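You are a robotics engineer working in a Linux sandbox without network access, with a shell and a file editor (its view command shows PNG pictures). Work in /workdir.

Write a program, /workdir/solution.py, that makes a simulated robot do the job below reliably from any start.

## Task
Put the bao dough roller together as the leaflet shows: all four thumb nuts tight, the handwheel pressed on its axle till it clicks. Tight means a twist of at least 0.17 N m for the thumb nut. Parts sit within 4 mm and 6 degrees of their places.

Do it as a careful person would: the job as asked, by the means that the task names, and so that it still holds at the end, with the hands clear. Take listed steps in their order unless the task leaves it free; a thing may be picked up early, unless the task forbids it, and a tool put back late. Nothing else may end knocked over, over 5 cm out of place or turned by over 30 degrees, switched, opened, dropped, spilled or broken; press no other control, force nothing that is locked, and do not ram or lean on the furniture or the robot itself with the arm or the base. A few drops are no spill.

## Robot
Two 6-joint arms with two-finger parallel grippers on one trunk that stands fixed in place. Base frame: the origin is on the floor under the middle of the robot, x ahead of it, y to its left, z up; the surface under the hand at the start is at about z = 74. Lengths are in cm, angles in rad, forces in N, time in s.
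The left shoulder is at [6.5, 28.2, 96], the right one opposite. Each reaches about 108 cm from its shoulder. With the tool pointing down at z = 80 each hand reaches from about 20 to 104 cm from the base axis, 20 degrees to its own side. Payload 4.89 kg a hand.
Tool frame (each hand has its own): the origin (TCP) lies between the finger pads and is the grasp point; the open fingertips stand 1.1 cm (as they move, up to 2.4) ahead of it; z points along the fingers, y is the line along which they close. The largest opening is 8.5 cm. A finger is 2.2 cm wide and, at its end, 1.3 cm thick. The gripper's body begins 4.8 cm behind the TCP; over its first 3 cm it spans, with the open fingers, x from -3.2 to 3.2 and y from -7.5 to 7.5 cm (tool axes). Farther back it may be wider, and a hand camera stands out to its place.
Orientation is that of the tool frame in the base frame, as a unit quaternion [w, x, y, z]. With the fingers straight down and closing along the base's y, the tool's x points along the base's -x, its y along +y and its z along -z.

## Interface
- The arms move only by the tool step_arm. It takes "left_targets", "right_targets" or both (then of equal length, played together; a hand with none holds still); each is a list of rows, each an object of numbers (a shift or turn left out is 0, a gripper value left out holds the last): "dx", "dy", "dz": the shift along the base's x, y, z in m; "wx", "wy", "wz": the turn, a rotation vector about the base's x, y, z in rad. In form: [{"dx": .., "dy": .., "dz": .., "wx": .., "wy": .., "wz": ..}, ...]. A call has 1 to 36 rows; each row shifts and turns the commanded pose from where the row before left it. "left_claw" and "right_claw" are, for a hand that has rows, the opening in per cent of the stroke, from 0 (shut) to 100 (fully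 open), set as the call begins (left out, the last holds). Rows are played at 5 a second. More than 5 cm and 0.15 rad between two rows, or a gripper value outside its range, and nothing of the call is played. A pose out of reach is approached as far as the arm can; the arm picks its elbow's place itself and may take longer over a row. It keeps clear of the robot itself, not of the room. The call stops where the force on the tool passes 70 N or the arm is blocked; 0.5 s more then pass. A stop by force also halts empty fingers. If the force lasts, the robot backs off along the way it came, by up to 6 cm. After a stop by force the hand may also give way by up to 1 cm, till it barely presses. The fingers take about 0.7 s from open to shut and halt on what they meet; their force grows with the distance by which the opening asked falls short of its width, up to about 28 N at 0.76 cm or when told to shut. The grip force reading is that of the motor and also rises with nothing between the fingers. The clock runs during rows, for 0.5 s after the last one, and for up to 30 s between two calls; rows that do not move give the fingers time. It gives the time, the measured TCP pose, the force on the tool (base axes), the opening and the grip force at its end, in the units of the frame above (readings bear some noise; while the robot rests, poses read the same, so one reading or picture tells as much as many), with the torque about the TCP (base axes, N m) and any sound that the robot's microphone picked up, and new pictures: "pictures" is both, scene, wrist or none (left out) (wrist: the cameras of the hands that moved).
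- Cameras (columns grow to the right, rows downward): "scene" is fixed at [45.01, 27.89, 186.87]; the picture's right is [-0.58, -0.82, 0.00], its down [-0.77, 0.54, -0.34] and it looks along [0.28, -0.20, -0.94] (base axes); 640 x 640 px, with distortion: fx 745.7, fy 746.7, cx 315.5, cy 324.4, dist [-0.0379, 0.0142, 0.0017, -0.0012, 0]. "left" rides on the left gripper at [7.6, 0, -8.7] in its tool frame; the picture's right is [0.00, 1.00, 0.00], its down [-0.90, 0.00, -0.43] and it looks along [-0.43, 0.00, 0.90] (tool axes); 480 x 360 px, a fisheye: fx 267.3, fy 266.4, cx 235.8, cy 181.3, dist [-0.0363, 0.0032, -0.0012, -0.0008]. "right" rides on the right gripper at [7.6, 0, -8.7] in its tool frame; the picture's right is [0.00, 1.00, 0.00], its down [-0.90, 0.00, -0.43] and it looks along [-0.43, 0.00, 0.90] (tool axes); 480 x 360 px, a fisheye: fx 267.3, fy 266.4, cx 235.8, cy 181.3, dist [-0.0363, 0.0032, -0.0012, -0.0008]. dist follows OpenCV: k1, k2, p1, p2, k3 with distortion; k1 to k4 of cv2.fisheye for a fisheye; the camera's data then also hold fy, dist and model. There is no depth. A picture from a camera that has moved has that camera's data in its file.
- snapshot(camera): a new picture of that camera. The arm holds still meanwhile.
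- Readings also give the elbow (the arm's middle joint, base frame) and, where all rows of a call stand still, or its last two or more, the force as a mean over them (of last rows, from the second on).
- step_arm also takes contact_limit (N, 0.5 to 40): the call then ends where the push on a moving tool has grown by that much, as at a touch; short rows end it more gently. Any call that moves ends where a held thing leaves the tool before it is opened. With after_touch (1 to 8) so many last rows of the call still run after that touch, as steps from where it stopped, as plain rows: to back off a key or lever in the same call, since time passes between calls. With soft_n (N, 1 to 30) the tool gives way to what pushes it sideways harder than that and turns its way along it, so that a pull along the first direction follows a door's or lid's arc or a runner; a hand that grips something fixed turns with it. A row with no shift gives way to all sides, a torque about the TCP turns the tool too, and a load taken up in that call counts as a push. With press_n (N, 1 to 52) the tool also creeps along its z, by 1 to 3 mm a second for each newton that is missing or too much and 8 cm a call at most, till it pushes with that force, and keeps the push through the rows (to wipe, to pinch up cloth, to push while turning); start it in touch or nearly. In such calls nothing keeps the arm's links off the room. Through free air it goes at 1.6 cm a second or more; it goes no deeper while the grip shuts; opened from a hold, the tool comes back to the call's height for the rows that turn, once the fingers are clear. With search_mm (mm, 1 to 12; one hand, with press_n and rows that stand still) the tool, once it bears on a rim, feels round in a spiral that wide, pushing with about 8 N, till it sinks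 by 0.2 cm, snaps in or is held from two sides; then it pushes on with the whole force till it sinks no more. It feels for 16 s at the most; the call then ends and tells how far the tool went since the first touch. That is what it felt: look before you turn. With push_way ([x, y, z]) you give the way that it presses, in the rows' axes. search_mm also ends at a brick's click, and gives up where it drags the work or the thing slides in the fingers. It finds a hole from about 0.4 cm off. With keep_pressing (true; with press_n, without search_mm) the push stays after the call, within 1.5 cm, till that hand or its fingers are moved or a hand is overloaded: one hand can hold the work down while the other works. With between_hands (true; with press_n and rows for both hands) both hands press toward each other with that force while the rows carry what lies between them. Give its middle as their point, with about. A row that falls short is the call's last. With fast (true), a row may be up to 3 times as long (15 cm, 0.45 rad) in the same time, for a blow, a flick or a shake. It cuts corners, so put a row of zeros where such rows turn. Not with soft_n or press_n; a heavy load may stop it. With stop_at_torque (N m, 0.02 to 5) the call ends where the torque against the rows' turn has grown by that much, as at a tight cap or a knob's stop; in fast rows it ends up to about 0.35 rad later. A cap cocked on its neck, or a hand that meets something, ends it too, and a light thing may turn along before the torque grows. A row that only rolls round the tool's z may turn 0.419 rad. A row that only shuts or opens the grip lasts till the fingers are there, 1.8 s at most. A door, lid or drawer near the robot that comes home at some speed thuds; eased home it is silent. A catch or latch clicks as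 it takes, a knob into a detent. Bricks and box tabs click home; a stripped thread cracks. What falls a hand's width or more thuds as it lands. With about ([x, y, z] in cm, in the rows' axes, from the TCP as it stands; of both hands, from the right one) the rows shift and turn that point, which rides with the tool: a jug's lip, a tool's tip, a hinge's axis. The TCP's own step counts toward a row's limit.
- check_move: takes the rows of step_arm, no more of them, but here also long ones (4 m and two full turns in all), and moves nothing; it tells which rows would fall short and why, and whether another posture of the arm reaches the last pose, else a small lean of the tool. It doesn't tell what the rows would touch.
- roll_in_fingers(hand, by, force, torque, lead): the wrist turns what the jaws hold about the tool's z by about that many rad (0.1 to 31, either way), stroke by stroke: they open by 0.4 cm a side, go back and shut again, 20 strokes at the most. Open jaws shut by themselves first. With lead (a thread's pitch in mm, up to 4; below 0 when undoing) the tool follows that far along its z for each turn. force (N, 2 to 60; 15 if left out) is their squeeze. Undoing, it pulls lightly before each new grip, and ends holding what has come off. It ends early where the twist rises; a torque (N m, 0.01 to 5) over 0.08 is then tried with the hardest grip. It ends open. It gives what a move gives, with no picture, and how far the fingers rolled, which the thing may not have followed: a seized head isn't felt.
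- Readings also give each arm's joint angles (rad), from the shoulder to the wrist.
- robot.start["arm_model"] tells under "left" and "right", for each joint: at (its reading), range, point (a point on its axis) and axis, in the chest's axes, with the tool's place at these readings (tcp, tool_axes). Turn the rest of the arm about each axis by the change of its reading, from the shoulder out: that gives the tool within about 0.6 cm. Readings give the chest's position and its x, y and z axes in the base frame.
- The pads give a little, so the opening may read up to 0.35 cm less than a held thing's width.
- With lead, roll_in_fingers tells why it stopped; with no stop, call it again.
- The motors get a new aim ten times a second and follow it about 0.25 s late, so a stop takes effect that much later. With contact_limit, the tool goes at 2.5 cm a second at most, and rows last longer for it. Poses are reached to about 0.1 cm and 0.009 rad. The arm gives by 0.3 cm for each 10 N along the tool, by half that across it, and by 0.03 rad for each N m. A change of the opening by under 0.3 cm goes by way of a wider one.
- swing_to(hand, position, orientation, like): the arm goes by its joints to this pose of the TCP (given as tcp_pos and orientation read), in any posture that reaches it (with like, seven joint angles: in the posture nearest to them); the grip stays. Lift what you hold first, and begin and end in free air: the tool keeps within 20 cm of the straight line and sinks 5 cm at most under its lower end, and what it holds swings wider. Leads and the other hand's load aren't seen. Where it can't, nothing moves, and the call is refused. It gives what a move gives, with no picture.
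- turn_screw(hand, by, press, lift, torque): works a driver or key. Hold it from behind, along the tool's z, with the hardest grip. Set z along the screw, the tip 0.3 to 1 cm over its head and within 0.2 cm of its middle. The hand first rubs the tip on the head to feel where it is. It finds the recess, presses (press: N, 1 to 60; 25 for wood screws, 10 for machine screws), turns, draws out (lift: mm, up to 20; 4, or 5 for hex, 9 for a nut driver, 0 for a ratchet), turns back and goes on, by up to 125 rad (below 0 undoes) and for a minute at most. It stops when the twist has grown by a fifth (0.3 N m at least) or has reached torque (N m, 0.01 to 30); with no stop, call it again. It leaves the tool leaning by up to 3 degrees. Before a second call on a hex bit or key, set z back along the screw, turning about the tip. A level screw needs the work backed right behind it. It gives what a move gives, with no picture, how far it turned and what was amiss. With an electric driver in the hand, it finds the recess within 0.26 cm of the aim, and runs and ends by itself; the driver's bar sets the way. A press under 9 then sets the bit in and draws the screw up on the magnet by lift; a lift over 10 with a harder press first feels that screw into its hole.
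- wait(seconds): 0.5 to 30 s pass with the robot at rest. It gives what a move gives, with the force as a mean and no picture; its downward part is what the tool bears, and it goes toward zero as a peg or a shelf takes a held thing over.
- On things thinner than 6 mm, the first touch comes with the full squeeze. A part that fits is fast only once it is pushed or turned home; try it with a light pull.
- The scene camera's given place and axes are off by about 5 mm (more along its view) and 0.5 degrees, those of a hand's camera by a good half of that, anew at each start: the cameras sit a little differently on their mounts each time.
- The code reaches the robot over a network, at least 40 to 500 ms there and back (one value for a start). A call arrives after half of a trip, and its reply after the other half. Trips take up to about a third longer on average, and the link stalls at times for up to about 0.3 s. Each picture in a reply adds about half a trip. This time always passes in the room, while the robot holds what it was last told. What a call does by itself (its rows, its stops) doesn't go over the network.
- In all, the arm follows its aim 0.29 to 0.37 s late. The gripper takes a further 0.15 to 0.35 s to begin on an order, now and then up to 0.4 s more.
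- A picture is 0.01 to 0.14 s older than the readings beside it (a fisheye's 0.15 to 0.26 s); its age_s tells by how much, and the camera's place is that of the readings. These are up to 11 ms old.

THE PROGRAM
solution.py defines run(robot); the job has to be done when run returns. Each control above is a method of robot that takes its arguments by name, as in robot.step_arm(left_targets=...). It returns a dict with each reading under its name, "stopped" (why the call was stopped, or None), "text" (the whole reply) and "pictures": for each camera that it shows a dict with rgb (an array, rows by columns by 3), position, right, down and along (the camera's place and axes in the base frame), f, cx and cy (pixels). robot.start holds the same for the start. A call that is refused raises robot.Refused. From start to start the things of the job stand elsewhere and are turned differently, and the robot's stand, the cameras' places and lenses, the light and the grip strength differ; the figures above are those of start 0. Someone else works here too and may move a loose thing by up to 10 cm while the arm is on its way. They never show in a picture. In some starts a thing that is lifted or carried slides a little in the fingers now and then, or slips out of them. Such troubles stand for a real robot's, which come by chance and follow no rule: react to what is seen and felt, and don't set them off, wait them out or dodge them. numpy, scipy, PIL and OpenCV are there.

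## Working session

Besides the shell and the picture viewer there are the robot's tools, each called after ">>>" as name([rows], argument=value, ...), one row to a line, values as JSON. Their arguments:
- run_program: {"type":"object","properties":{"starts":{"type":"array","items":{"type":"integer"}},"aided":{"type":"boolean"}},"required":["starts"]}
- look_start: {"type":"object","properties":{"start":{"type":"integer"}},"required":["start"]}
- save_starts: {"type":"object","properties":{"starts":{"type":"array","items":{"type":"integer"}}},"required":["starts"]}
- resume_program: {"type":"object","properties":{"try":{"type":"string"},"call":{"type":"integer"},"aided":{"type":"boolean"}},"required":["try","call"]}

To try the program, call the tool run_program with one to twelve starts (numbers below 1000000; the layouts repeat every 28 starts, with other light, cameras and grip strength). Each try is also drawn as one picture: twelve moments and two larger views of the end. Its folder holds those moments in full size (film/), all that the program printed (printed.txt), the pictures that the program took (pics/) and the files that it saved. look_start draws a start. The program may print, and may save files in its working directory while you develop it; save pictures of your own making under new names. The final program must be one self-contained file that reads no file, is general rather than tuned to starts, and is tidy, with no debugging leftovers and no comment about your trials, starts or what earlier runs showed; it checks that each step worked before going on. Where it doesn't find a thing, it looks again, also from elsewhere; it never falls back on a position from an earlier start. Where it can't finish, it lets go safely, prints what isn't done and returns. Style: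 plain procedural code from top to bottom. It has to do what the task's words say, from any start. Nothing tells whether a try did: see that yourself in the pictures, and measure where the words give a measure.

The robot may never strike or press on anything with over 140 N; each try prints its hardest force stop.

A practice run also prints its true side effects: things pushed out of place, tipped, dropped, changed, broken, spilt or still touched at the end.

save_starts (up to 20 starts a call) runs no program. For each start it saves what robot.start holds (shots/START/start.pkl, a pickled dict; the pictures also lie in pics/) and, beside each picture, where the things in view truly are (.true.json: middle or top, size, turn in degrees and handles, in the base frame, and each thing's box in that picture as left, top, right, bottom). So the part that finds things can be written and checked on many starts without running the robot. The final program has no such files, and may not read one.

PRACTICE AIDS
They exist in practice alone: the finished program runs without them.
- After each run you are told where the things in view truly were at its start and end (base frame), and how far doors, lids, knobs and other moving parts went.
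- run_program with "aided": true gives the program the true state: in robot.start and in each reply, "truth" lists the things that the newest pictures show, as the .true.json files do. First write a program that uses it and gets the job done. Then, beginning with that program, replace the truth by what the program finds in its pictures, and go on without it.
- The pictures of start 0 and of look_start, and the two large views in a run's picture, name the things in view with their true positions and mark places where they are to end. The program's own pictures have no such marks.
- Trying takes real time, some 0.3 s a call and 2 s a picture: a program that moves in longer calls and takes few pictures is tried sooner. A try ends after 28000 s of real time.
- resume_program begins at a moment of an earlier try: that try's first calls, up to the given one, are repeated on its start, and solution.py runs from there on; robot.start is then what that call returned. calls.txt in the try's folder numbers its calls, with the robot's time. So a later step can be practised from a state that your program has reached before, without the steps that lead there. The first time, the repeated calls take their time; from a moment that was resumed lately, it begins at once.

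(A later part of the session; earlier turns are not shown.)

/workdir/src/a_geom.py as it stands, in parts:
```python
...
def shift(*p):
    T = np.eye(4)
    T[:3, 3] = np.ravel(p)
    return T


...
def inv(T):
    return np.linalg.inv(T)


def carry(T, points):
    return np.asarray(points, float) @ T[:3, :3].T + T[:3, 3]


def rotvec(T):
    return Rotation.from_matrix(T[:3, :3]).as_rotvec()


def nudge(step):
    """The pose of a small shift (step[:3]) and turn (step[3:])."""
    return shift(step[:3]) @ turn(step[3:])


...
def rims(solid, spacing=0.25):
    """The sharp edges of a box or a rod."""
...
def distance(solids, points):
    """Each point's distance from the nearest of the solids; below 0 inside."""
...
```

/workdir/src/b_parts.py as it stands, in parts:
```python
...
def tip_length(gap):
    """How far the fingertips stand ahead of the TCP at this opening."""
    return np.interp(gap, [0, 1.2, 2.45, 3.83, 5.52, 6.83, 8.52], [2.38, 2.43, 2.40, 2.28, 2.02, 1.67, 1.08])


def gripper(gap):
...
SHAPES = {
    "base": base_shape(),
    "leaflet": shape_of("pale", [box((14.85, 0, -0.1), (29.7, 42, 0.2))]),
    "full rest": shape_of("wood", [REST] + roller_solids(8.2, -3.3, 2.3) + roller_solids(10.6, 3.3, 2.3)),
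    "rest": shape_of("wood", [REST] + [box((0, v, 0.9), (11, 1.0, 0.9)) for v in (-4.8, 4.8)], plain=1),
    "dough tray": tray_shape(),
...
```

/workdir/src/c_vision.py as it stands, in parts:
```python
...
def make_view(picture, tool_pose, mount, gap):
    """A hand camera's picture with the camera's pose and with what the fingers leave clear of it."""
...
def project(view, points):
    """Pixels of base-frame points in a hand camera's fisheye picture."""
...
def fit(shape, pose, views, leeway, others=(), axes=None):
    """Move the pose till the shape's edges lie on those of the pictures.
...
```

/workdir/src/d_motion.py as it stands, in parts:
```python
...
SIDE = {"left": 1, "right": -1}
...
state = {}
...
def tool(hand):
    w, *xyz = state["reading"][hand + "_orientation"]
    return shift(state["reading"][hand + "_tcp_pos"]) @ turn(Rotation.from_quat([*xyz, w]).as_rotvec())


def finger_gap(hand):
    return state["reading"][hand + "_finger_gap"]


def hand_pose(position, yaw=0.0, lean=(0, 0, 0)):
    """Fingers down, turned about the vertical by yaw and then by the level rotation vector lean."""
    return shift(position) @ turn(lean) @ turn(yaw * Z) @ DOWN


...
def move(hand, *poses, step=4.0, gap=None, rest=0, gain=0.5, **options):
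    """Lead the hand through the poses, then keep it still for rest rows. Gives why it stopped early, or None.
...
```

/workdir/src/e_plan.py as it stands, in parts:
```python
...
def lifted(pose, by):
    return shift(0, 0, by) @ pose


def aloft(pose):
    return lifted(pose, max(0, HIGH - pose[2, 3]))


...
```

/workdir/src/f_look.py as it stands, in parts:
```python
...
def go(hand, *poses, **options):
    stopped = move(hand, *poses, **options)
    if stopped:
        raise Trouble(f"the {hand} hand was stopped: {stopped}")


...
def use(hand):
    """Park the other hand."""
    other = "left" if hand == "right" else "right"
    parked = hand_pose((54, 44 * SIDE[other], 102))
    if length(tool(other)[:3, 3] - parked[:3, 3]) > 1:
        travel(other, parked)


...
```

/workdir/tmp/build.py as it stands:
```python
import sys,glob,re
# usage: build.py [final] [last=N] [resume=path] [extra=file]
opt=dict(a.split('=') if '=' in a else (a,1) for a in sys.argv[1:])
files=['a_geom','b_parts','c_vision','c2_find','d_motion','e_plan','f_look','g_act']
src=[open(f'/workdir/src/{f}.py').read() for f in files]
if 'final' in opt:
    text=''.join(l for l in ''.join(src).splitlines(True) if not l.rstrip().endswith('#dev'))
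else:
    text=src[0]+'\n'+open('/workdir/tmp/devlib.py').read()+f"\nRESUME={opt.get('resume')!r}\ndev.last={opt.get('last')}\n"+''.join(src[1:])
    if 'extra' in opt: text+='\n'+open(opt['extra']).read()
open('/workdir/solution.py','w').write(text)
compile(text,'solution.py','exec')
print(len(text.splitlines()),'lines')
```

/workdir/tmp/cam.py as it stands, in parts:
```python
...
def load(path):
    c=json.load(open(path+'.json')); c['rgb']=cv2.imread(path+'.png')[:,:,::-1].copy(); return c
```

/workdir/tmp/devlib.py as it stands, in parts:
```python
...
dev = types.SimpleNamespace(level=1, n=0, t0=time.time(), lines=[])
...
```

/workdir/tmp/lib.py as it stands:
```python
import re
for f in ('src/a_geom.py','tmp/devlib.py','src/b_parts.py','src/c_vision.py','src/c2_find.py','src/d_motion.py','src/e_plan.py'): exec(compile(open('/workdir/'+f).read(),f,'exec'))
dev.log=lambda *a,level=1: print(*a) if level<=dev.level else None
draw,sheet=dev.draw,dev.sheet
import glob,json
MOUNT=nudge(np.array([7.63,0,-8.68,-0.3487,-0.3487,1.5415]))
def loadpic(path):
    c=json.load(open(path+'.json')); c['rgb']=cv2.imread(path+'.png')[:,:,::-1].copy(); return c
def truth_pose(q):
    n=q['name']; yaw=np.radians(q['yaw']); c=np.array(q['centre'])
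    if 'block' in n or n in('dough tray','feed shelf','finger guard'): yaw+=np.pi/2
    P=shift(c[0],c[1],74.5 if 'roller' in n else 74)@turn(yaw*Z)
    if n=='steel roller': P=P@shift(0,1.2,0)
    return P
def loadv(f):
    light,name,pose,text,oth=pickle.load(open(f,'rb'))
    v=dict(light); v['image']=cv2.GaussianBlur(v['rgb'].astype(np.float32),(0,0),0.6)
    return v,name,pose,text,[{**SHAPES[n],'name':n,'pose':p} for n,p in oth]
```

>>> run_program(starts=[5,13,22,16], aided=true)

```text
start 5: the program crashed; ended at 456 s after 212 calls; force stops 0; side effects: none; picture: runs/023_start5/film.png
truly, at the start (base frame, cm): brass block middle [66.5, 30.3, 75.3], turned 17.0 degrees; brass block middle [61.1, 37.0, 75.3], turned 1.0 degrees; white block middle [57.5, 11.4, 76.0], turned -141.0 degrees; white block middle [82.0, 20.0, 76.0], turned 128.0 degrees; black block middle [68.7, 14.7, 75.2], turned 6.0 degrees; black block middle [73.7, 34.9, 75.2], turned 41.0 degrees; wooden roller middle [64.0, -23.4, 76.3], turned 10.0 degrees; steel roller middle [70.7, -23.4, 76.3], turned 10.0 degrees; finger guard middle [79.4, -24.5, 75.0], turned -91.0 degrees; feed shelf middle [92.7, 26.7, 75.0], turned -60.0 degrees; dough tray middle [95.4, 0.3, 75.1], turned -1.0 degrees; thumb nut middle [73.1, 21.0, 74.7], turned 107.0 degrees; thumb nut middle [94.7, -7.8, 74.7], turned -128.0 degrees; thumb nut middle [88.1, -16.6, 74.7], turned 117.0 degrees; thumb nut middle [99.4, -8.1, 74.7], turned -175.0 degrees; handwheel middle [90.5, -33.4, 76.1], turned -12.0 degrees
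truly, at the end (base frame, cm): brass block middle [74.5, 9.0, 76.1], turned 90.0 degrees; brass block middle [74.5, -5.0, 76.1], turned 89.0 degrees; white block middle [74.5, -5.0, 79.4], turned -90.0 degrees; white block middle [74.5, 9.0, 79.4], turned 90.0 degrees; black block middle [74.5, 9.0, 82.6], turned 90.0 degrees; black block middle [83.4, 33.5, 75.2], turned 47.0 degrees; wooden roller middle [74.5, 2.0, 77.4], turned 0.0 degrees; steel roller middle [74.5, 0.8, 81.4], turned 0.0 degrees; finger guard middle [79.4, -24.5, 75.0], turned -91.0 degrees; feed shelf middle [67.3, 2.0, 79.6], turned -90.0 degrees; dough tray middle [82.0, 1.9, 75.9], turned -90.0 degrees; thumb nut middle [73.1, 21.0, 74.7], turned 107.0 degrees; thumb nut middle [94.7, -7.8, 74.7], turned -128.0 degrees; thumb nut middle [88.1, -16.6, 74.7], turned 117.0 degrees; thumb nut middle [99.4, -8.1, 74.7], turned -175.0 degrees; handwheel middle [90.5, -33.4, 76.1], turned -12.0 degrees
Traceback (most recent call last):
  File "solution.py", line 1118, in run
    do_step(step)
    ~~~~~~~^^^^^^
  File "solution.py", line 1105, in do_step
    {"thumb nut": screw, "handwheel": press}.get(step["name"], put)(thing, plan, pick(thing, plan))
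                                                                                 ~~~~^^^^^^^^^^^^^
  File "solution.py", line 974, in pick
    sight(thing, [look(hand, thing["pose"] @ grip["pose"], step=0.5, contact_limit=6)])
    ~~~~~^^^^^^^^^^^^^^^^^^^^^^^^^^^^^^^^^^^^^^^^^^^^^^^^^^^^^^^^^^^^^^^^^^^^^^^^^^^^^^
  File "solution.py", line 962, in sight
    raise Trouble(f"the {thing['name']} is not where it was")
<run_path>.Trouble: the black block is not where it was

start 13: the program crashed; ended at 290 s after 125 calls; force stops 0; side effects: none; picture: runs/023_start13/film.png
truly, at the start (base frame, cm): brass block middle [61.1, 11.2, 75.3], turned -11.0 degrees; brass block middle [77.7, 18.3, 75.3], turned -33.0 degrees; white block middle [72.0, 37.0, 76.0], turned -10.0 degrees; white block middle [61.6, -3.5, 76.0], turned 15.0 degrees; black block middle [67.4, 22.5, 75.2], turned -2.0 degrees; black block middle [68.1, 29.2, 75.2], turned 100.0 degrees; wooden roller middle [63.9, -28.3, 76.3], turned 2.0 degrees; steel roller middle [70.6, -29.3, 76.3], turned 2.0 degrees; finger guard middle [81.6, -28.7, 75.0], turned -114.0 degrees; feed shelf middle [92.2, 27.8, 75.0], turned -158.0 degrees; dough tray middle [93.9, 10.1, 75.1], turned 38.0 degrees; thumb nut middle [74.0, 12.2, 74.7], turned -14.0 degrees; thumb nut middle [105.2, -35.1, 74.7], turned -33.0 degrees; thumb nut middle [58.6, -11.8, 74.7], turned -109.0 degrees; thumb nut middle [65.6, -16.6, 74.7], turned -75.0 degrees; handwheel middle [93.9, -28.3, 76.1], turned 35.0 degrees
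truly, at the end (base frame, cm): brass block middle [74.4, -10.0, 76.1], turned -90.0 degrees; brass block middle [74.4, 4.1, 76.1], turned -90.0 degrees; white block middle [72.0, 37.0, 76.0], turned -10.0 degrees; white block middle [56.8, -3.9, 76.0], turned -1.0 degrees; black block middle [67.4, 22.5, 75.2], turned -2.0 degrees; black block middle [68.1, 29.2, 75.2], turned 100.0 degrees; wooden roller middle [74.5, -3.0, 77.4], turned -180.0 degrees; steel roller middle [70.6, -29.3, 76.3], turned 2.0 degrees; finger guard middle [81.6, -28.7, 75.0], turned -114.0 degrees; feed shelf middle [61.4, -2.5, 76.1], turned -89.0 degrees; dough tray middle [81.9, -2.9, 75.9], turned -90.0 degrees; thumb nut middle [74.0, 12.2, 74.7], turned -14.0 degrees; thumb nut middle [105.2, -35.1, 74.7], turned -33.0 degrees; thumb nut middle [58.6, -11.8, 74.7], turned -109.0 degrees; thumb nut middle [65.6, -16.6, 74.7], turned -75.0 degrees; handwheel middle [93.9, -28.3, 76.1], turned 35.0 degrees
Traceback (most recent call last):
  File "solution.py", line 1118, in run
    do_step(step)
    ~~~~~~~^^^^^^
  File "solution.py", line 1101, in do_step
    put(thing, plan, pick(thing, plan))
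                     ~~~~^^^^^^^^^^^^^
  File "solution.py", line 974, in pick
    sight(thing, [look(hand, thing["pose"] @ grip["pose"], step=0.5, contact_limit=6)])
                  ~~~~^^^^^^^^^^^^^^^^^^^^^^^^^^^^^^^^^^^^^^^^^^^^^^^^^^^^^^^^^^^^^^^
  File "solution.py", line 893, in look
    go(hand, *poses, rest=2, pictures="wrist", **options)
    ~~^^^^^^^^^^^^^^^^^^^^^^^^^^^^^^^^^^^^^^^^^^^^^^^^^^^
  File "solution.py", line 876, in go
    raise Trouble(f"the {hand} hand was stopped: {stopped}")
<run_path>.Trouble: the right hand was stopped: stopped in row 5 (right hand): the force on the tool changed by as much as was asked; the commanded pose now lies on the row's line, as far along as the tool got

start 22: the program crashed; ended at 58 s after 16 calls; force stops 0; side effects: none; picture: runs/023_start22/film.png
truly, at the start (base frame, cm): brass block middle [60.7, -8.4, 75.3], turned -124.0 degrees; brass block middle [70.0, 20.7, 75.3], turned 96.0 degrees; white block middle [79.8, 22.4, 76.0], turned 95.0 degrees; white block middle [59.5, 11.5, 76.0], turned -176.0 degrees; black block middle [65.9, 27.4, 75.2], turned 4.0 degrees; black block middle [77.7, 38.9, 75.2], turned 85.0 degrees; wooden roller middle [62.5, -25.4, 76.3], turned -9.0 degrees; steel roller middle [68.9, -27.6, 76.3], turned -9.0 degrees; finger guard middle [80.7, -35.5, 75.0], turned -84.0 degrees; feed shelf middle [92.3, 25.8, 75.0], turned -36.0 degrees; dough tray middle [92.4, 14.1, 75.1], turned -177.0 degrees; thumb nut middle [97.0, 7.4, 74.7], turned 16.0 degrees; thumb nut middle [85.3, -22.5, 74.7], turned -21.0 degrees; thumb nut middle [79.0, -20.2, 74.7], turned -19.0 degrees; thumb nut middle [99.4, -27.4, 74.7], turned 71.0 degrees; handwheel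 middle [93.7, 1.4, 76.1], turned 176.0 degrees
truly, at the end (base frame, cm): brass block middle [60.7, -8.4, 75.3], turned -124.0 degrees; brass block middle [70.0, 20.7, 75.3], turned 96.0 degrees; white block middle [79.8, 22.4, 76.0], turned 95.0 degrees; white block middle [59.5, 11.5, 76.0], turned -176.0 degrees; black block middle [65.9, 27.4, 75.2], turned 4.0 degrees; black block middle [77.7, 38.9, 75.2], turned 85.0 degrees; wooden roller middle [62.5, -25.4, 76.3], turned -9.0 degrees; steel roller middle [68.9, -27.6, 76.3], turned -9.0 degrees; finger guard middle [80.7, -35.5, 75.0], turned -84.0 degrees; feed shelf middle [92.3, 25.8, 75.0], turned -36.0 degrees; dough tray middle [92.4, 14.1, 75.1], turned -177.0 degrees; thumb nut middle [97.0, 7.4, 74.7], turned 16.0 degrees; thumb nut middle [85.3, -22.5, 74.7], turned -21.0 degrees; thumb nut middle [79.0, -20.2, 74.7], turned -19.0 degrees; thumb nut middle [99.4, -27.4, 74.7], turned 71.0 degrees; handwheel middle [93.7, 1.4, 76.1], turned 176.0 degrees
Traceback (most recent call last):
  File "solution.py", line 1116, in run
    survey()
    ~~~~~~^^
  File "solution.py", line 938, in survey
    things.append(find(name, area, things, yaws=np.pi if name == "handwheel" else QUARTER))
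                  ~~~~^^^^^^^^^^^^^^^^^^^^^^^^^^^^^^^^^^^^^^^^^^^^^^^^^^^^^^^^^^^^^^^^^^^^
  File "solution.py", line 609, in find
    for score, pose in candidates(shape, lie, yaws, area, taken, 4):
                       ~~~~~~~~~~^^^^^^^^^^^^^^^^^^^^^^^^^^^^^^^^^^
  File "solution.py", line 585, in candidates
    spots = spots[gap_to(taken, spots) > 0.6]
                  ~~~~~~^^^^^^^^^^^^^^
  File "solution.py", line 571, in gap_to
    return np.min([np.full(len(points), 99.0)] + [distance(t["solids"], carry(inv(t["pose"]), points)) for t in things], 0)
                                                           ~^^^^^^^^^^
TypeError: 'NoneType' object is not subscriptable

start 16: the program crashed; ended at 207 s after 84 calls; force stops 0; side effects: dr shelf is still touched; picture: runs/023_start16/film.png
truly, at the start (base frame, cm): brass block middle [69.3, 17.8, 75.3], turned -118.0 degrees; brass block middle [58.6, -5.2, 75.3], turned -161.0 degrees; white block middle [91.9, 39.5, 76.0], turned 136.0 degrees; white block middle [82.4, 43.0, 76.0], turned -126.0 degrees; black block middle [64.6, 24.9, 75.2], turned -79.0 degrees; black block middle [73.0, 27.1, 75.2], turned 79.0 degrees; wooden roller middle [61.1, -26.7, 76.3], turned 15.0 degrees; steel roller middle [67.8, -26.2, 76.3], turned 15.0 degrees; finger guard middle [79.4, -25.5, 75.0], turned -84.0 degrees; feed shelf middle [84.1, 23.9, 75.0], turned 94.0 degrees; dough tray middle [93.1, 12.0, 75.1], turned -92.0 degrees; thumb nut middle [99.5, 22.1, 74.7], turned -92.0 degrees; thumb nut middle [96.9, 2.0, 74.7], turned -58.0 degrees; thumb nut middle [75.7, -10.6, 74.7], turned 170.0 degrees; thumb nut middle [92.2, -29.6, 74.7], turned -110.0 degrees; handwheel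 middle [88.6, -12.1, 76.1], turned -81.0 degrees
truly, at the end (base frame, cm): brass block middle [74.5, 9.0, 76.1], turned -91.0 degrees; brass block middle [58.6, -5.2, 75.3], turned -161.0 degrees; white block middle [91.9, 39.5, 76.0], turned 136.0 degrees; white block middle [82.4, 43.0, 76.0], turned -126.0 degrees; black block middle [64.6, 24.9, 75.2], turned -79.0 degrees; black block middle [73.0, 27.1, 75.2], turned 79.0 degrees; wooden roller middle [61.1, -26.7, 76.3], turned 15.0 degrees; steel roller middle [67.8, -26.2, 76.3], turned 15.0 degrees; finger guard middle [79.4, -25.5, 75.0], turned -84.0 degrees; feed shelf middle [67.3, 1.9, 79.9], turned 91.0 degrees; dough tray middle [82.1, 2.1, 75.9], turned -90.0 degrees; thumb nut middle [99.5, 22.1, 74.7], turned -92.0 degrees; thumb nut middle [96.9, 2.0, 74.7], turned -58.0 degrees; thumb nut middle [75.7, -10.6, 74.7], turned 170.0 degrees; thumb nut middle [92.2, -29.6, 74.7], turned -110.0 degrees; handwheel middle [88.6, -12.1, 76.1], turned -81.0 degrees
Traceback (most recent call last):
  File "solution.py", line 1118, in run
    do_step(step)
    ~~~~~~~^^^^^^
  File "solution.py", line 1105, in do_step
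    {"thumb nut": screw, "handwheel": press}.get(step["name"], put)(thing, plan, pick(thing, plan))
                                                                                 ~~~~^^^^^^^^^^^^^
  File "solution.py", line 974, in pick
    sight(thing, [look(hand, thing["pose"] @ grip["pose"], step=0.5, contact_limit=6)])
                  ~~~~^^^^^^^^^^^^^^^^^^^^^^^^^^^^^^^^^^^^^^^^^^^^^^^^^^^^^^^^^^^^^^^
  File "solution.py", line 893, in look
    go(hand, *poses, rest=2, pictures="wrist", **options)
    ~~^^^^^^^^^^^^^^^^^^^^^^^^^^^^^^^^^^^^^^^^^^^^^^^^^^^
  File "solution.py", line 876, in go
    raise Trouble(f"the {hand} hand was stopped: {stopped}")
<run_path>.Trouble: the right hand was stopped: stopped in row 7 (right hand): the force on the tool changed by as much as was asked; the commanded pose now lies on the row's line, as far along as the tool got
```

```bash
cd /workdir; for r in 5 13 16 22; do echo == $r; ls -ld --time-style=full-iso runs/023_start$r/{solution.py,film} | awk '{print $7}' | tr '\n' ' '; echo; grep -E "in hand|STEP|plan|STOP|BAD" runs/023_start$r/log.txt | cut -c1-190; tail -4 runs/023_start$r/log.txt | cut -c1-150; done
```

```text
== 5
11:59:18.245598258 11:52:04.964304683 
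[   60.7 c16] STEP dough tray [95.393  0.294 74.   ]
[   60.7 c16]   plan direct left tilt 30 width 6.6 gap 8.4 drop 0.0 seat [81.971  2.012 74.8  ]
[  118.7 c27]     in hand [ 0.01  -0.007  0.034] [-0.001 -0.005  0.001] support 0.6 gap 6.61 err [0.03 0.15 0.04] tilt 0 prior err [0.02 0.16 0.  ] tilt 0
[  131.5 c37] STEP feed shelf [92.702 26.665 74.   ]
[  131.5 c37]   plan direct left tilt 0 width 0.3 gap 2.1 drop 0.0 seat [67.391  2.006 78.6  ]
[  154.6 c47]     in hand [ 0.011 -0.014 -0.146] [ 0.001 -0.001 -0.001] support 0.56 gap 0.27 err [ 0.03  0.05 -0.08] tilt 1 prior err [0.02 0.06 0.07] tilt 1
[  168.6 c57] STEP brass block [66.462 30.264 74.   ]
[  168.6 c57]   plan direct left tilt 0 width 1.6 gap 3.4 drop 2.4 seat [74.488  9.009 74.8  ]
[  189.9 c67]     in hand [ 0.007  0.002 -0.005] [ 0.001 -0.004  0.   ] support 0.74 gap 1.57 err [ 0.09  0.02 -0.  ] tilt 0 prior err [0.09 0.02 0.  ] tilt 0
[  208.3 c78] STEP brass block [61.03  37.028 74.   ]
[  208.3 c78]   plan direct left tilt 0 width 1.6 gap 3.4 drop 2.4 seat [74.494 -4.991 74.8  ]
[  229.9 c88]     in hand [-0.001  0.004 -0.022] [-0.001 -0.002  0.   ] support 0.64 gap 1.62 err [ 0.05  0.03 -0.04] tilt 0 prior err [ 0.05  0.03 -0.02] tilt 0
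[  248.0 c99] STEP wooden roller [ 64.009 -23.315  74.5  ]
[  248.0 c99]   plan direct right tilt 0 width 3.6 gap 5.4 drop 0.0 seat [74.491  2.009 75.6  ]
[  274.1 c110]     in hand [ 0.001 -0.006  0.127] [ 0.    -0.006  0.001] support 0.68 gap 3.57 err [ 0.01 -0.02  0.16] tilt 90 prior err [ 0.01 -0.02  0.03] tilt 90
[  289.2 c121] STEP white block [82.008 20.008 74.   ]
[  289.2 c121]   plan direct left tilt 0 width 1.6 gap 3.4 drop 0.0 seat [74.488  9.009 77.4  ]
[  312.6 c132]     in hand [ 0.017 -0.003  0.03 ] [ 0.    -0.007 -0.   ] support 0.86 gap 1.58 err [0.01 0.04 0.06] tilt 0 prior err [0.01 0.05 0.03] tilt 0
[  330.5 c143] STEP white block [57.536 11.451 74.   ]
[  330.5 c143]   plan direct left tilt 0 width 1.6 gap 3.4 drop 0.0 seat [74.494 -4.991 77.4  ]
[  349.0 c153]     in hand [ 0.023 -0.001  0.034] [-0.    -0.009  0.   ] support 0.82 gap 1.6 err [0.   0.03 0.07] tilt 0 prior err [-0.    0.03  0.04] tilt 0
[  366.8 c164] STEP steel roller [ 70.507 -22.158  74.5  ]
[  366.8 c164]   plan direct right tilt 0 width 3.6 gap 5.4 drop 0.0 seat [74.491  2.009 79.6  ]
[  391.8 c175]     in hand [-0.005 -0.016  0.194] [-0.001 -0.013  0.001] support 0.69 gap 3.58 err [ 0.06 -0.08  0.18] tilt 90 prior err [ 0.07 -0.09 -0.03] tilt 90
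[  406.8 c186] STEP black block [68.755 14.675 74.   ]
[  406.8 c186]   plan direct left tilt 0 width 1.6 gap 3.4 drop 0.8 seat [74.488  9.009 81.4  ]
[  431.7 c197]     in hand [ 0.01  -0.002  0.008] [ 0.    -0.007 -0.   ] support 0.85 gap 1.6 err [0.07 0.04 0.01] tilt 0 prior err [0.06 0.04 0.  ] tilt 0
[  447.1 c208] STEP black block [73.658 34.914 74.   ]
[  447.1 c208]   plan direct left tilt 0 width 1.6 gap 3.4 drop 0.8 seat [74.494 -4.991 81.4  ]
[  447.1 c208] STEP black block [73.658 34.914 74.   ]
[  447.1 c208]   plan direct left tilt 0 width 1.6 gap 3.4 drop 0.8 seat [74.494 -4.991 81.4  ]
[  452.1 c210]     sight black block [73.71  34.889 74.   ] off 0.058 support 0.91 err [ 0.01 -0.01  0.  ] tilt 0
[  455.9 c212]     sight black block [73.82  34.991 74.   ] off 0.149 support 0.01 err [-9.58  1.49  0.  ] tilt 0
== 13
11:57:19.145594153 11:52:07.783214720 
[   57.5 c16] STEP dough tray [93.974 10.116 74.   ]
[   57.5 c16]   plan direct left tilt 22 width 6.6 gap 8.4 drop 0.0 seat [81.998 -2.993 74.8  ]
[  115.0 c27]     in hand [ 0.011 -0.051 -0.065] [-0.002 -0.032  0.   ] support 0.43 gap 6.59 err [ 0.06 -0.04 -0.09] tilt 0 prior err [ 0.06 -0.02 -0.02] tilt 0
[  126.8 c37] STEP feed shelf [92.261 27.796 74.   ]
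[  126.8 c37]   plan direct left tilt 0 width 0.3 gap 2.1 drop 0.0 seat [67.418 -2.969 78.6  ]
[  147.3 c47]     in hand [ 0.025 -0.013 -0.136] [ 0.001 -0.008  0.001] support 0.65 gap 0.25 err [0.1  0.11 0.  ] tilt 1 prior err [0.08 0.12 0.14] tilt 1
[  160.5 c57] STEP brass block [77.748 18.384 74.   ]
[  160.5 c57]   plan direct left tilt 0 width 1.6 gap 3.4 drop 2.4 seat [74.529  4.019 74.8  ]
[  179.4 c67]     in hand [ 0.012 -0.006  0.016] [ 0.001 -0.008 -0.   ] support 0.69 gap 1.59 err [ 0.11  0.06 -0.01] tilt 0 prior err [ 0.11  0.07 -0.03] tilt 0
[  195.9 c78] STEP brass block [61.177 11.243 74.   ]
[  195.9 c78]   plan direct left tilt 0 width 1.6 gap 3.4 drop 2.4 seat [74.507 -9.981 74.8  ]
[  215.9 c88]     in hand [ 0.006  0.01  -0.01 ] [-0.001 -0.004  0.001] support 0.66 gap 1.6 err [0.1  0.05 0.02] tilt 0 prior err [0.1  0.04 0.03] tilt 0
[  233.4 c99] STEP wooden roller [ 63.982 -28.308  74.5  ]
[  233.4 c99]   plan direct right tilt 0 width 3.6 gap 5.4 drop 0.0 seat [74.518 -2.981 75.6  ]
[  260.3 c110]     in hand [0.005 0.007 0.127] [-0.001 -0.008  0.   ] support 0.7 gap 3.6 err [-0.06  0.1   0.18] tilt 90 prior err [-0.07  0.11  0.05] tilt 90
[  274.1 c121] STEP white block [61.617 -3.412 74.   ]
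[  274.1 c121]   plan halfway right tilt 22 width 6.6 gap 7.3 drop 0 seat [66.541 11.032 74.   ]
[  290.0 c125]     STOP [-0.758  0.147 -1.746] [0.4, 0.1, 0.4] [-0.03, 0.06, 0.01] 7.28 stopped in row 5 (right hand): the force on the tool changed by as much as was asked; the commanded po
[  274.1 c121] STEP white block [61.617 -3.412 74.   ]
[  274.1 c121]   plan halfway right tilt 22 width 6.6 gap 7.3 drop 0 seat [66.541 11.032 74.   ]
[  287.2 c123]     sight white block [61.65  -3.458 74.   ] off 0.056 support 0.79 err [0.05 0.04 0.  ] tilt 0
[  290.0 c125]     STOP [-0.758  0.147 -1.746] [0.4, 0.1, 0.4] [-0.03, 0.06, 0.01] 7.28 stopped in row 5 (right hand): the force on the tool changed b
== 16
11:56:11.997591839 11:52:07.198300164 
[   59.5 c16] STEP dough tray [93.08  11.982 74.   ]
[   59.5 c16]   plan direct left tilt 30 width 6.6 gap 8.4 drop 0.0 seat [81.965  2.004 74.8  ]
[  113.2 c27]     in hand [-0.024 -0.095 -0.313] [-0.002  0.037 -0.001] support 0.58 gap 6.63 err [-0.13 -0.03 -0.31] tilt 0 prior err [-0.11  0.03  0.01] tilt 0
[  125.0 c37] STEP feed shelf [84.108 23.91  74.   ]
[  125.0 c37]   plan direct left tilt 0 width 0.3 gap 2.1 drop 0.0 seat [67.385  2.006 78.6  ]
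[  146.1 c47]     in hand [ 0.02   0.006 -0.083] [ 0.003 -0.006 -0.   ] support 0.59 gap 0.29 err [ 0.05 -0.02 -0.08] tilt 0 prior err [ 0.04 -0.03  0.  ] tilt 0
[  159.6 c58] STEP brass block [69.334 17.791 74.   ]
[  159.6 c58]   plan direct left tilt 0 width 1.6 gap 3.4 drop 2.4 seat [74.487  9.005 74.8  ]
[  176.9 c68]     in hand [ 0.012 -0.003 -0.01 ] [ 0.002 -0.006 -0.   ] support 0.74 gap 1.6 err [ 0.05  0.02 -0.05] tilt 0 prior err [ 0.05  0.02 -0.04] tilt 0
[  194.0 c79] STEP brass block [58.648 -5.223 74.   ]
[  194.0 c79]   plan direct right tilt 0 width 1.6 gap 3.4 drop 2.4 seat [74.484 -4.995 74.8  ]
[  207.3 c84]     STOP [ 0.027  0.079 -1.39 ] [0.5, 1.5, 1.8] [0.0, -0.07, 0.04] 3.44 stopped in row 7 (right hand): the force on the tool changed by as much as was asked; the commanded pose
[  194.0 c79] STEP brass block [58.648 -5.223 74.   ]
[  194.0 c79]   plan direct right tilt 0 width 1.6 gap 3.4 drop 2.4 seat [74.484 -4.995 74.8  ]
[  204.1 c82]     sight brass block [58.675 -5.251 74.   ] off 0.039 support 0.74 err [ 0.07 -0.05  0.  ] tilt 0
[  207.3 c84]     STOP [ 0.027  0.079 -1.39 ] [0.5, 1.5, 1.8] [0.0, -0.07, 0.04] 3.44 stopped in row 7 (right hand): the force on the tool changed by 
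== 22
11:54:15.041587808 11:52:06.549461369 
[   57.8 c16]     candidate brass block [70.  20.5] 0.69 0.0
[   57.8 c16]     candidate brass block [68.5 20.5] 0.44 0.0
[   57.8 c16]     candidate brass block [71.49  20.481] 0.34 0.06
[   57.8 c16]     candidate brass block [73.456 20.777] 0.26 0.15
```

```bash
cd /workdir; cut -c1-150 runs/023_start22/log.txt; python3 - <<'E'
import cv2,glob,numpy as np
ims=[]
for r in ('023_start13','023_start16'):
    f=sorted(glob.glob(f'/workdir/runs/{r}/pics/*.png'))[-1]; print(f); ims.append(cv2.resize(cv2.imread(f),(640,480)))
    f=sorted(glob.glob(f'/workdir/runs/{r}/film/*.png'))[-1]; im=cv2.imread(f); print(im.shape); ims.append(cv2.resize(im[200:440,180:500],(640,480)))
cv2.imwrite('tmp/a.png',np.vstack([np.hstack(ims[:2]),np.hstack(ims[2:])]))
E
```

```text
[   12.7 c5]     candidate base [74.602  2.11 ] 0.67 0.51
[   12.7 c5]     candidate base [74.18   2.805] 0.44 0.41
[   12.7 c5]     candidate base [74.609  2.104] 0.43 0.51
[   12.7 c5]     candidate base [74.543  2.193] 0.39 0.49
[   28.7 c8] calibrated left [74.5    2.044] [-0.  0.  0.] [ 0.018  0.129 -0.704] 0.8566094935857944
[   57.8 c16] calibrated right [74.489  2.016] [0.    0.    0.001] [ 0.238 -0.266 -0.254] 0.8439744010978965
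[   57.8 c16]     candidate leaflet [54.758 10.839] 0.69 0.55
[   57.8 c16]     candidate leaflet [54.761  4.646] 0.68 0.54
[   57.8 c16]     candidate leaflet [54.76   7.577] 0.67 0.48
[   57.8 c16]     candidate leaflet [54.758 12.689] 0.67 0.55
[   57.8 c16]     candidate full rest [ 65.851 -25.805] 0.7 0.59
[   57.8 c16]     candidate full rest [ 65.643 -27.487] 0.56 0.38
[   57.8 c16]     candidate full rest [ 66.139 -24.373] 0.54 0.37
[   57.8 c16]     candidate full rest [ 65.904 -25.8  ] 0.47 0.57
[   57.8 c16]     candidate finger guard [ 80.77  -35.564] 0.84 0.73
[   57.8 c16]     candidate finger guard [ 80.605 -34.167] 0.54 0.39
[   57.8 c16]     candidate finger guard [ 80.77  -35.568] 0.43 0.73
[   57.8 c16]     candidate finger guard [ 80.771 -35.564] 0.42 0.73
[   57.8 c16]     candidate feed shelf [92.276 25.772] 0.77 0.64
[   57.8 c16]     candidate feed shelf [60.088 55.896] 0.63 0.54
[   57.8 c16]     candidate feed shelf [90.992 26.708] 0.55 0.41
[   57.8 c16]     candidate feed shelf [105.772  18.972] 0.52 0.38
[   57.8 c16]     candidate dough tray [92.374 14.127] 0.94 0.72
[   57.8 c16]     candidate dough tray [92.368 14.125] 0.81 0.72
[   57.8 c16]     candidate dough tray [94.513 14.244] 0.67 0.48
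[   57.8 c16]     candidate dough tray [92.371 14.161] 0.52 0.72
[   57.8 c16]     candidate handwheel [93.644  1.437] 0.85 0.71
[   57.8 c16]     candidate handwheel [92.896  0.182] 0.4 0.33
[   57.8 c16]     candidate handwheel [93.667  1.428] 0.37 0.63
[   57.8 c16]     candidate handwheel [92.987  2.901] 0.36 0.33
[   57.8 c16]     candidate brass block [70.  20.5] 0.69 0.0
[   57.8 c16]     candidate brass block [68.5 20.5] 0.44 0.0
[   57.8 c16]     candidate brass block [60.767 -8.393] 0.36 0.77
[   57.8 c16]     candidate brass block [71.49  20.481] 0.34 0.06
[   57.8 c16]     candidate white block [59.5 11.5] 0.88 0.0
[   57.8 c16]     candidate white block [79.781 22.447] 0.83 0.75
[   57.8 c16]     candidate white block [ 79.62 -55.53] 0.58 0.32
[   57.8 c16]     candidate white block [ 81.297 -55.452] 0.58 0.32
[   57.8 c16]     candidate black block [65.984 27.362] 0.64 0.89
[   57.8 c16]     candidate black block [77.702 38.956] 0.62 0.85
[   57.8 c16]     candidate black block [64.407 53.073] 0.6 0.59
[   57.8 c16]     candidate black block [65.971 26.281] 0.57 0.56
[   57.8 c16]     candidate brass block [70.  20.5] 0.69 0.0
[   57.8 c16]     candidate brass block [68.5 20.5] 0.44 0.0
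[   57.8 c16]     candidate brass block [71.49  20.481] 0.34 0.06
[   57.8 c16]     candidate brass block [73.456 20.777] 0.26 0.15
/workdir/runs/023_start13/pics/153_right.png
(400, 640, 3)
/workdir/runs/023_start16/pics/106_right.png
(400, 640, 3)
```

View /workdir/tmp/a.png

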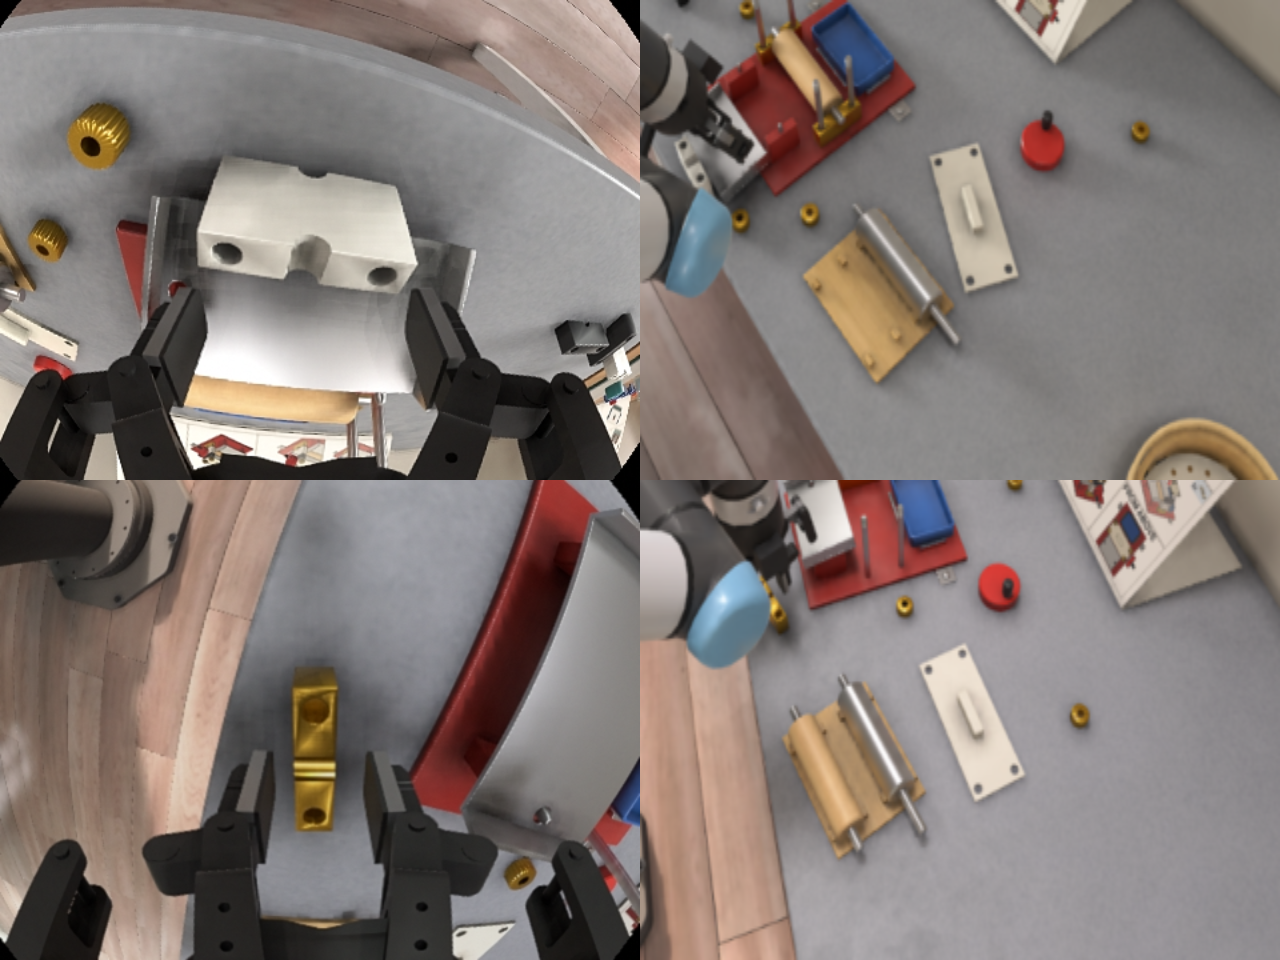

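```bash
cd /workdir; cat > tmp/t8.py <<'E'
import sys; sys.path.insert(0,'tmp')
from lib import *
import pickle
R='runs/023_start16'
k,n,keep=pickle.load(open(sorted(glob.glob(R+'/state*'))[-1],'rb'))
c=loadpic(R+'/pics/106_right'); print({k:v for k,v in c.items() if k!='rgb'})
cam=np.eye(4); cam[:3,:3]=np.c_[c['right'],c['down'],c['along']]; cam[:3,3]=c['position']
T=cam@inv(nudge(np.array([7.64,0,-8.67,-0.3491,-0.3490,1.5406])))
print(T)
v=make_view(c,T,keep['mount']['right'],3.44)
sh=[t for t in keep['things'] if t['name']=='feed shelf'][0]; sh={**SHAPES['feed shelf'],**sh}
p,s=fit(sh,sh['pose'],[v],(0.3,0.3,0.5,0.1,0.15,0.03))
print(p[:3,3],rotvec(p@inv(sh['pose'])),s)
pts=carry(inv(T)@p,sh['edges'][:,:3]); d=distance(gripper(3.44),pts); print(d.min(),pts[d.argmin()])
for sol in gripper(3.44): d=distance([sol],pts); print(sol[0],d.min().round(2),pts[d.argmin()])
im=draw(v,[(sh,p)],s=2,crop=False)
for sol in gripper(3.44):
    px=project(v,carry(T,rims(sol,0.2)[:,:3]))*2
    for q in px: cv2.circle(im,(int(q[0]),int(q[1])),1,(255,0,255),-1)
cv2.imwrite('tmp/a.png',im[:,:,::-1])
E
python3 tmp/t8.py
```

```text
{'position': [56.2, 2.04, 87.79], 'right': [0.9445, 0.3287, 0.0044], 'down': [0.2947, -0.8528, 0.4313], 'along': [0.1455, -0.4059, -0.9022], 'f': 267.3, 'cx': 235.8, 'cy': 181.3, 'fy': 266.4, 'dist': [-0.0363, 0.0032, -0.0012, -0.0008], 'model': 'fisheye', 'age_s': 0.2}
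[[-0.327  0.945  0.005 58.739]
 [ 0.945  0.327  0.001 -5.171]
 [-0.001  0.005 -1.    79.126]
 [ 0.     0.     0.     1.   ]]
[67.477  1.93  78.832] [-0.017 -0.128  0.002] 0.6419939426054689
0.5161393244722873 [-0.401  5.067 -1.304]
[ 0.   0.  -7.1] 3.66 [-0.401  5.067 -1.304]
[ 0.    -2.095  2.014] 7.04 [-0.65   5.226  0.553]
[ 0.    -2.37  -0.136] 6.75 [-0.55   5.032 -1.183]
[ 0.    -3.22  -2.686] 6.77 [-0.55   5.032 -1.183]
[ 0.  -6.7 -6.3] 11.15 [-0.55   5.032 -1.183]
[0.    2.095 2.014] 2.99 [-0.65   5.226  0.553]
[ 0.     2.37  -0.136] 2.01 [-0.55   5.032 -1.183]
[ 0.     3.22  -2.686] 0.52 [-0.401  5.067 -1.304]
[ 0.   6.7 -6.3] 1.75 [-1.462  7.698 -1.659]
```

View /workdir/tmp/a.png

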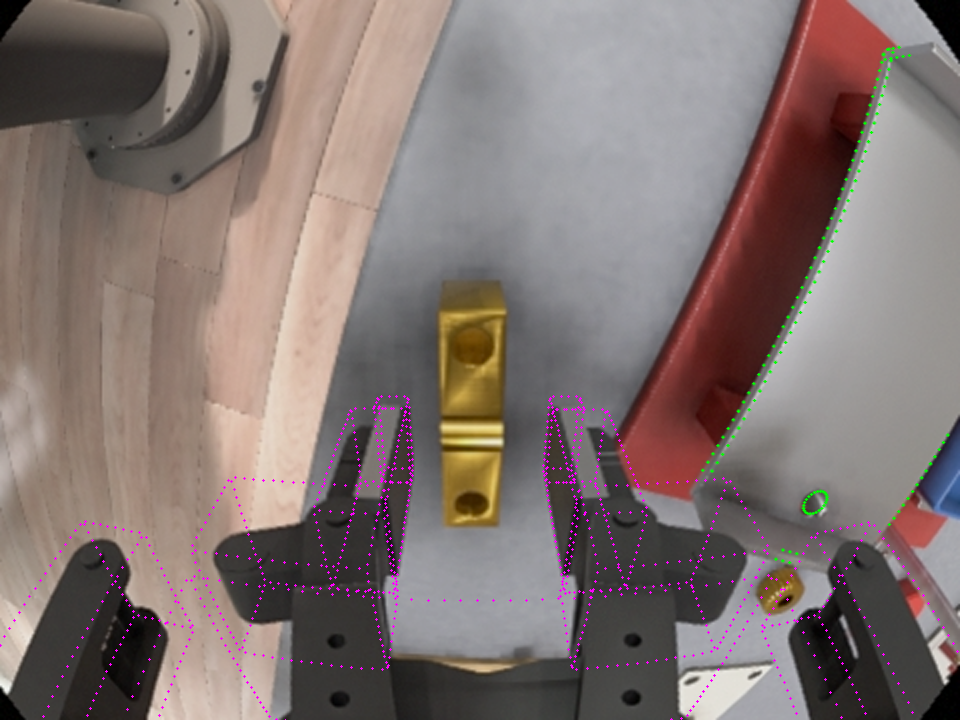

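```bash
cd /workdir; cat > tmp/x_probe.py <<'E'
def run(robot):
    state.update(robot=robot, reading=robot.start, aim={}, mount={}, base={}, things=[])
    for hand in SIDE:
        state["aim"][hand] = tool(hand)
    use("left")
    base = shift(74.49, 2.01, 74)
    stud = carry(base, [-2.4, 7, 11.6])
    hand = "left"
    # hand x axis -> -x, camera toward the robot
    for gap, pts in ((3.4, [(0, y) for y in (2.2, 3.0, 3.5, 4.0, 4.5, 5.0, 5.5, 6.0, 6.5, 7.0, 7.5, 8.0)] + [(x, 4.2) for x in (1.2, 1.7, 2.2, 2.7)] + [(x, 0) for x in (0, 1.5, 2.5, 3.5)]),
                     (7.3, [(0, y) for y in (2, 3, 5, 5.5, 6.0, 6.5, 7.0, 7.5, 8.0, 8.5)]),
                     (1.0, [(0, y) for y in (2.5, 3.0, 3.5, 4.0, 4.5, 5.0, 5.5, 6.0, 6.5, 7.0)])):
        for x, y in pts:
            # stud at tool (x, -y): tool x = -X, tool y = +Y
            p = stud + [x, y, 0]
            top = hand_pose(p + [0, 0, 3.0])
            go(hand, lifted(state["aim"][hand], max(0, top[2, 3] - state["aim"][hand][2, 3])), top, gap=gap, step=2)
            r = move(hand, hand_pose(p - [0, 0, 6.5]), step=0.3, contact_limit=4)
            q = carry(inv(tool(hand)), stud)
            dev.log("probe", gap, (x, y), q, "out", round(-q[1] - finger_gap(hand) / 2, 2), "behind tip", round(tip_length(finger_gap(hand)) - q[2], 2), bool(r), state["reading"]["left_force"])
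    go(hand, aloft(state["aim"][hand]))
E
python3 tmp/build.py extra=tmp/x_probe.py
```

```text
1140 lines
```

>>> run_program(starts=[5], aided=true)

```text
start 5: the program ran to its end; ended at 304 s after 82 calls; force stops 0; side effects: none; picture: runs/024_start5/film.png
truly, at the start (base frame, cm): brass block middle [66.5, 30.3, 75.3], turned 17.0 degrees; brass block middle [61.1, 37.0, 75.3], turned 1.0 degrees; white block middle [57.5, 11.4, 76.0], turned -141.0 degrees; white block middle [82.0, 20.0, 76.0], turned 128.0 degrees; black block middle [68.7, 14.7, 75.2], turned 6.0 degrees; black block middle [73.7, 34.9, 75.2], turned 41.0 degrees; wooden roller middle [64.0, -23.4, 76.3], turned 10.0 degrees; steel roller middle [70.7, -23.4, 76.3], turned 10.0 degrees; finger guard middle [79.4, -24.5, 75.0], turned -91.0 degrees; feed shelf middle [92.7, 26.7, 75.0], turned -60.0 degrees; dough tray middle [95.4, 0.3, 75.1], turned -1.0 degrees; thumb nut middle [73.1, 21.0, 74.7], turned 107.0 degrees; thumb nut middle [94.7, -7.8, 74.7], turned -128.0 degrees; thumb nut middle [88.1, -16.6, 74.7], turned 117.0 degrees; thumb nut middle [99.4, -8.1, 74.7], turned -175.0 degrees; handwheel middle [90.5, -33.4, 76.1], turned -12.0 degrees
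truly, at the end (base frame, cm): brass block middle [66.5, 30.3, 75.3], turned 17.0 degrees; brass block middle [61.1, 37.0, 75.3], turned 1.0 degrees; white block middle [57.5, 11.4, 76.0], turned -141.0 degrees; white block middle [82.0, 20.0, 76.0], turned 128.0 degrees; black block middle [68.7, 14.7, 75.2], turned 6.0 degrees; black block middle [73.7, 34.9, 75.2], turned 41.0 degrees; wooden roller middle [64.0, -23.4, 76.3], turned 10.0 degrees; steel roller middle [70.7, -23.4, 76.3], turned 10.0 degrees; finger guard middle [79.4, -24.5, 75.0], turned -91.0 degrees; feed shelf middle [92.7, 26.7, 75.0], turned -60.0 degrees; dough tray middle [95.4, 0.3, 75.1], turned -1.0 degrees; thumb nut middle [73.1, 21.0, 74.7], turned 107.0 degrees; thumb nut middle [94.7, -7.8, 74.7], turned -128.0 degrees; thumb nut middle [88.1, -16.6, 74.7], turned 117.0 degrees; thumb nut middle [99.4, -8.1, 74.7], turned -175.0 degrees; handwheel middle [90.5, -33.4, 76.1], turned -12.0 degrees
```

```bash
cd /workdir; grep probe runs/024_start5/log.txt | cut -c15-
```

```text
robe 3.4 (0, 2.2) [ 0.02  -2.286  2.205] out 0.58 behind tip 0.11 True [0.2, -0.1, 1.5]
robe 3.4 (0, 3.0) [-0.02  -2.926  2.186] out 1.22 behind tip 0.13 True [0.3, -0.2, -0.3]
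robe 3.4 (0, 3.5) [ 0.05  -3.594 -1.863] out 1.91 behind tip 4.18 True [-0.4, 0.3, 0.5]
robe 3.4 (0, 4.0) [-0.07  -3.904 -1.972] out 2.2 behind tip 4.29 True [-0.4, -1.3, 0.7]
probe 3.4 (0, 4.5) [-0.032 -4.543 -1.167] out 2.84 behind tip 3.48 True [0.0, 0.7, 0.6]
probe 3.4 (0, 5.0) [ 0.022 -5.022 -1.14 ] out 3.32 behind tip 3.46 True [0.4, 1.1, 0.7]
probe 3.4 (0, 5.5) [-0.068 -5.512 -1.209] out 3.81 behind tip 3.53 True [-1.3, 0.6, 1.4]
probe 3.4 (0, 6.0) [ 0.093 -5.92  -6.61 ] out 4.22 behind tip 8.93 False [0.1, -0.5, 1.0]
probe 3.4 (0, 6.5) [ 0.023 -6.48  -6.6  ] out 4.78 behind tip 8.92 False [-0.3, 0.1, 0.1]
probe 3.4 (0, 7.0) [ 0.057 -7.    -6.65 ] out 5.3 behind tip 8.97 False [-0.2, -0.4, 0.7]
probe 3.4 (0, 7.5) [ 0.007 -7.52  -6.43 ] out 5.82 behind tip 8.75 False [-0.6, 1.4, -0.5]
probe 3.4 (0, 8.0) [-0.043 -7.96  -6.59 ] out 6.26 behind tip 8.91 False [0.3, 0.2, 0.1]
probe 3.4 (1.2, 4.2) [ 1.107 -4.23  -6.602] out 2.53 behind tip 8.92 False [-0.4, 0.8, 0.5]
probe 3.4 (1.7, 4.2) [ 1.747 -4.22  -6.634] out 2.52 behind tip 8.95 False [-0.6, -1.0, -1.0]
probe 3.4 (2.2, 4.2) [ 2.187 -4.22  -6.394] out 2.52 behind tip 8.71 False [0.6, -0.2, -0.9]
probe 3.4 (2.7, 4.2) [ 2.706 -4.174 -6.596] out 2.47 behind tip 8.91 False [-0.1, -0.4, 0.3]
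probe 3.4 (0, 0) [-0.04  0.02 -4.94] out -1.72 behind tip 7.26 True [0.5, 0.7, 0.9]
probe 3.4 (1.5, 0) [ 1.47  0.01 -4.93] out -1.71 behind tip 7.25 True [-0.5, -0.6, 0.3]
probe 3.4 (2.5, 0) [ 2.53  -0.033 -6.65 ] out -1.67 behind tip 8.97 False [-0.5, -0.1, 0.8]
probe 3.4 (3.5, 0) [ 3.55   0.03  -4.927] out -1.73 behind tip 7.24 True [-1.4, 0.2, 1.2]
probe 7.3 (0, 2) [-0.04  -2.05  -4.958] out -1.59 behind tip 6.47 True [0.8, -0.4, 0.6]
probe 7.3 (0, 3) [-0.015 -2.895 -3.672] out -0.76 behind tip 5.17 True [0.3, -1.7, -0.5]
probe 7.3 (0, 5) [-0.01 -5.04  1.28] out 1.4 behind tip 0.23 True [0.4, 0.0, 0.6]
probe 7.3 (0, 5.5) [ 0.075 -5.571 -2.638] out 1.93 behind tip 4.15 True [0.4, 0.9, 1.2]
probe 7.3 (0, 6.0) [-0.026 -5.961 -2.776] out 2.32 behind tip 4.29 True [-1.0, 1.2, 0.9]
probe 7.3 (0, 6.5) [-0.007 -6.456 -2.857] out 2.8 behind tip 4.36 True [-0.6, -1.2, 2.1]
probe 7.3 (0, 7.0) [-0.075 -7.022 -2.87 ] out 3.35 behind tip 4.36 True [0.0, 0.0, 0.3]
probe 7.3 (0, 7.5) [-0.017 -7.534 -2.96 ] out 3.89 behind tip 4.47 True [0.0, -0.2, 0.0]
probe 7.3 (0, 8.0) [ 0.004 -8.02  -6.5  ] out 4.38 behind tip 8.01 False [-0.3, -0.1, 0.0]
probe 7.3 (0, 8.5) [-0.007 -8.47  -6.67 ] out 4.83 behind tip 8.18 False [-0.8, -0.8, 0.9]
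probe 1.0 (0, 2.5) [ 0.031 -2.5   -1.78 ] out 1.97 behind tip 4.2 True [0.0, -0.1, 1.9]
probe 1.0 (0, 3.0) [ 0.035 -2.96  -0.67 ] out 2.41 behind tip 3.1 True [-0.1, -0.7, 0.2]
probe 1.0 (0, 3.5) [ 0.006 -3.531 -0.543] out 3.01 behind tip 2.97 True [0.2, 0.5, 1.1]
probe 1.0 (0, 4.0) [-0.039 -3.978 -0.526] out 3.46 behind tip 2.95 True [0.4, -0.1, 0.2]
probe 1.0 (0, 4.5) [ 0.055 -4.564 -1.012] out 4.04 behind tip 3.44 True [0.5, 0.0, -0.5]
probe 1.0 (0, 5.0) [ 0.003 -4.967 -6.63 ] out 4.45 behind tip 9.05 False [-0.1, -0.8, -0.6]
probe 1.0 (0, 5.5) [ 0.014 -5.457 -6.691] out 4.94 behind tip 9.11 False [0.8, 0.9, -0.4]
probe 1.0 (0, 6.0) [-0.039 -5.993 -6.734] out 5.47 behind tip 9.16 False [-0.2, -0.9, 1.3]
probe 1.0 (0, 6.5) [ 0.011 -6.5   -6.65 ] out 5.98 behind tip 9.07 False [-0.9, -0.3, -0.6]
probe 1.0 (0, 7.0) [-0.038 -7.023 -6.726] out 6.5 behind tip 9.15 False [-0.2, 0.6, -0.1]
```

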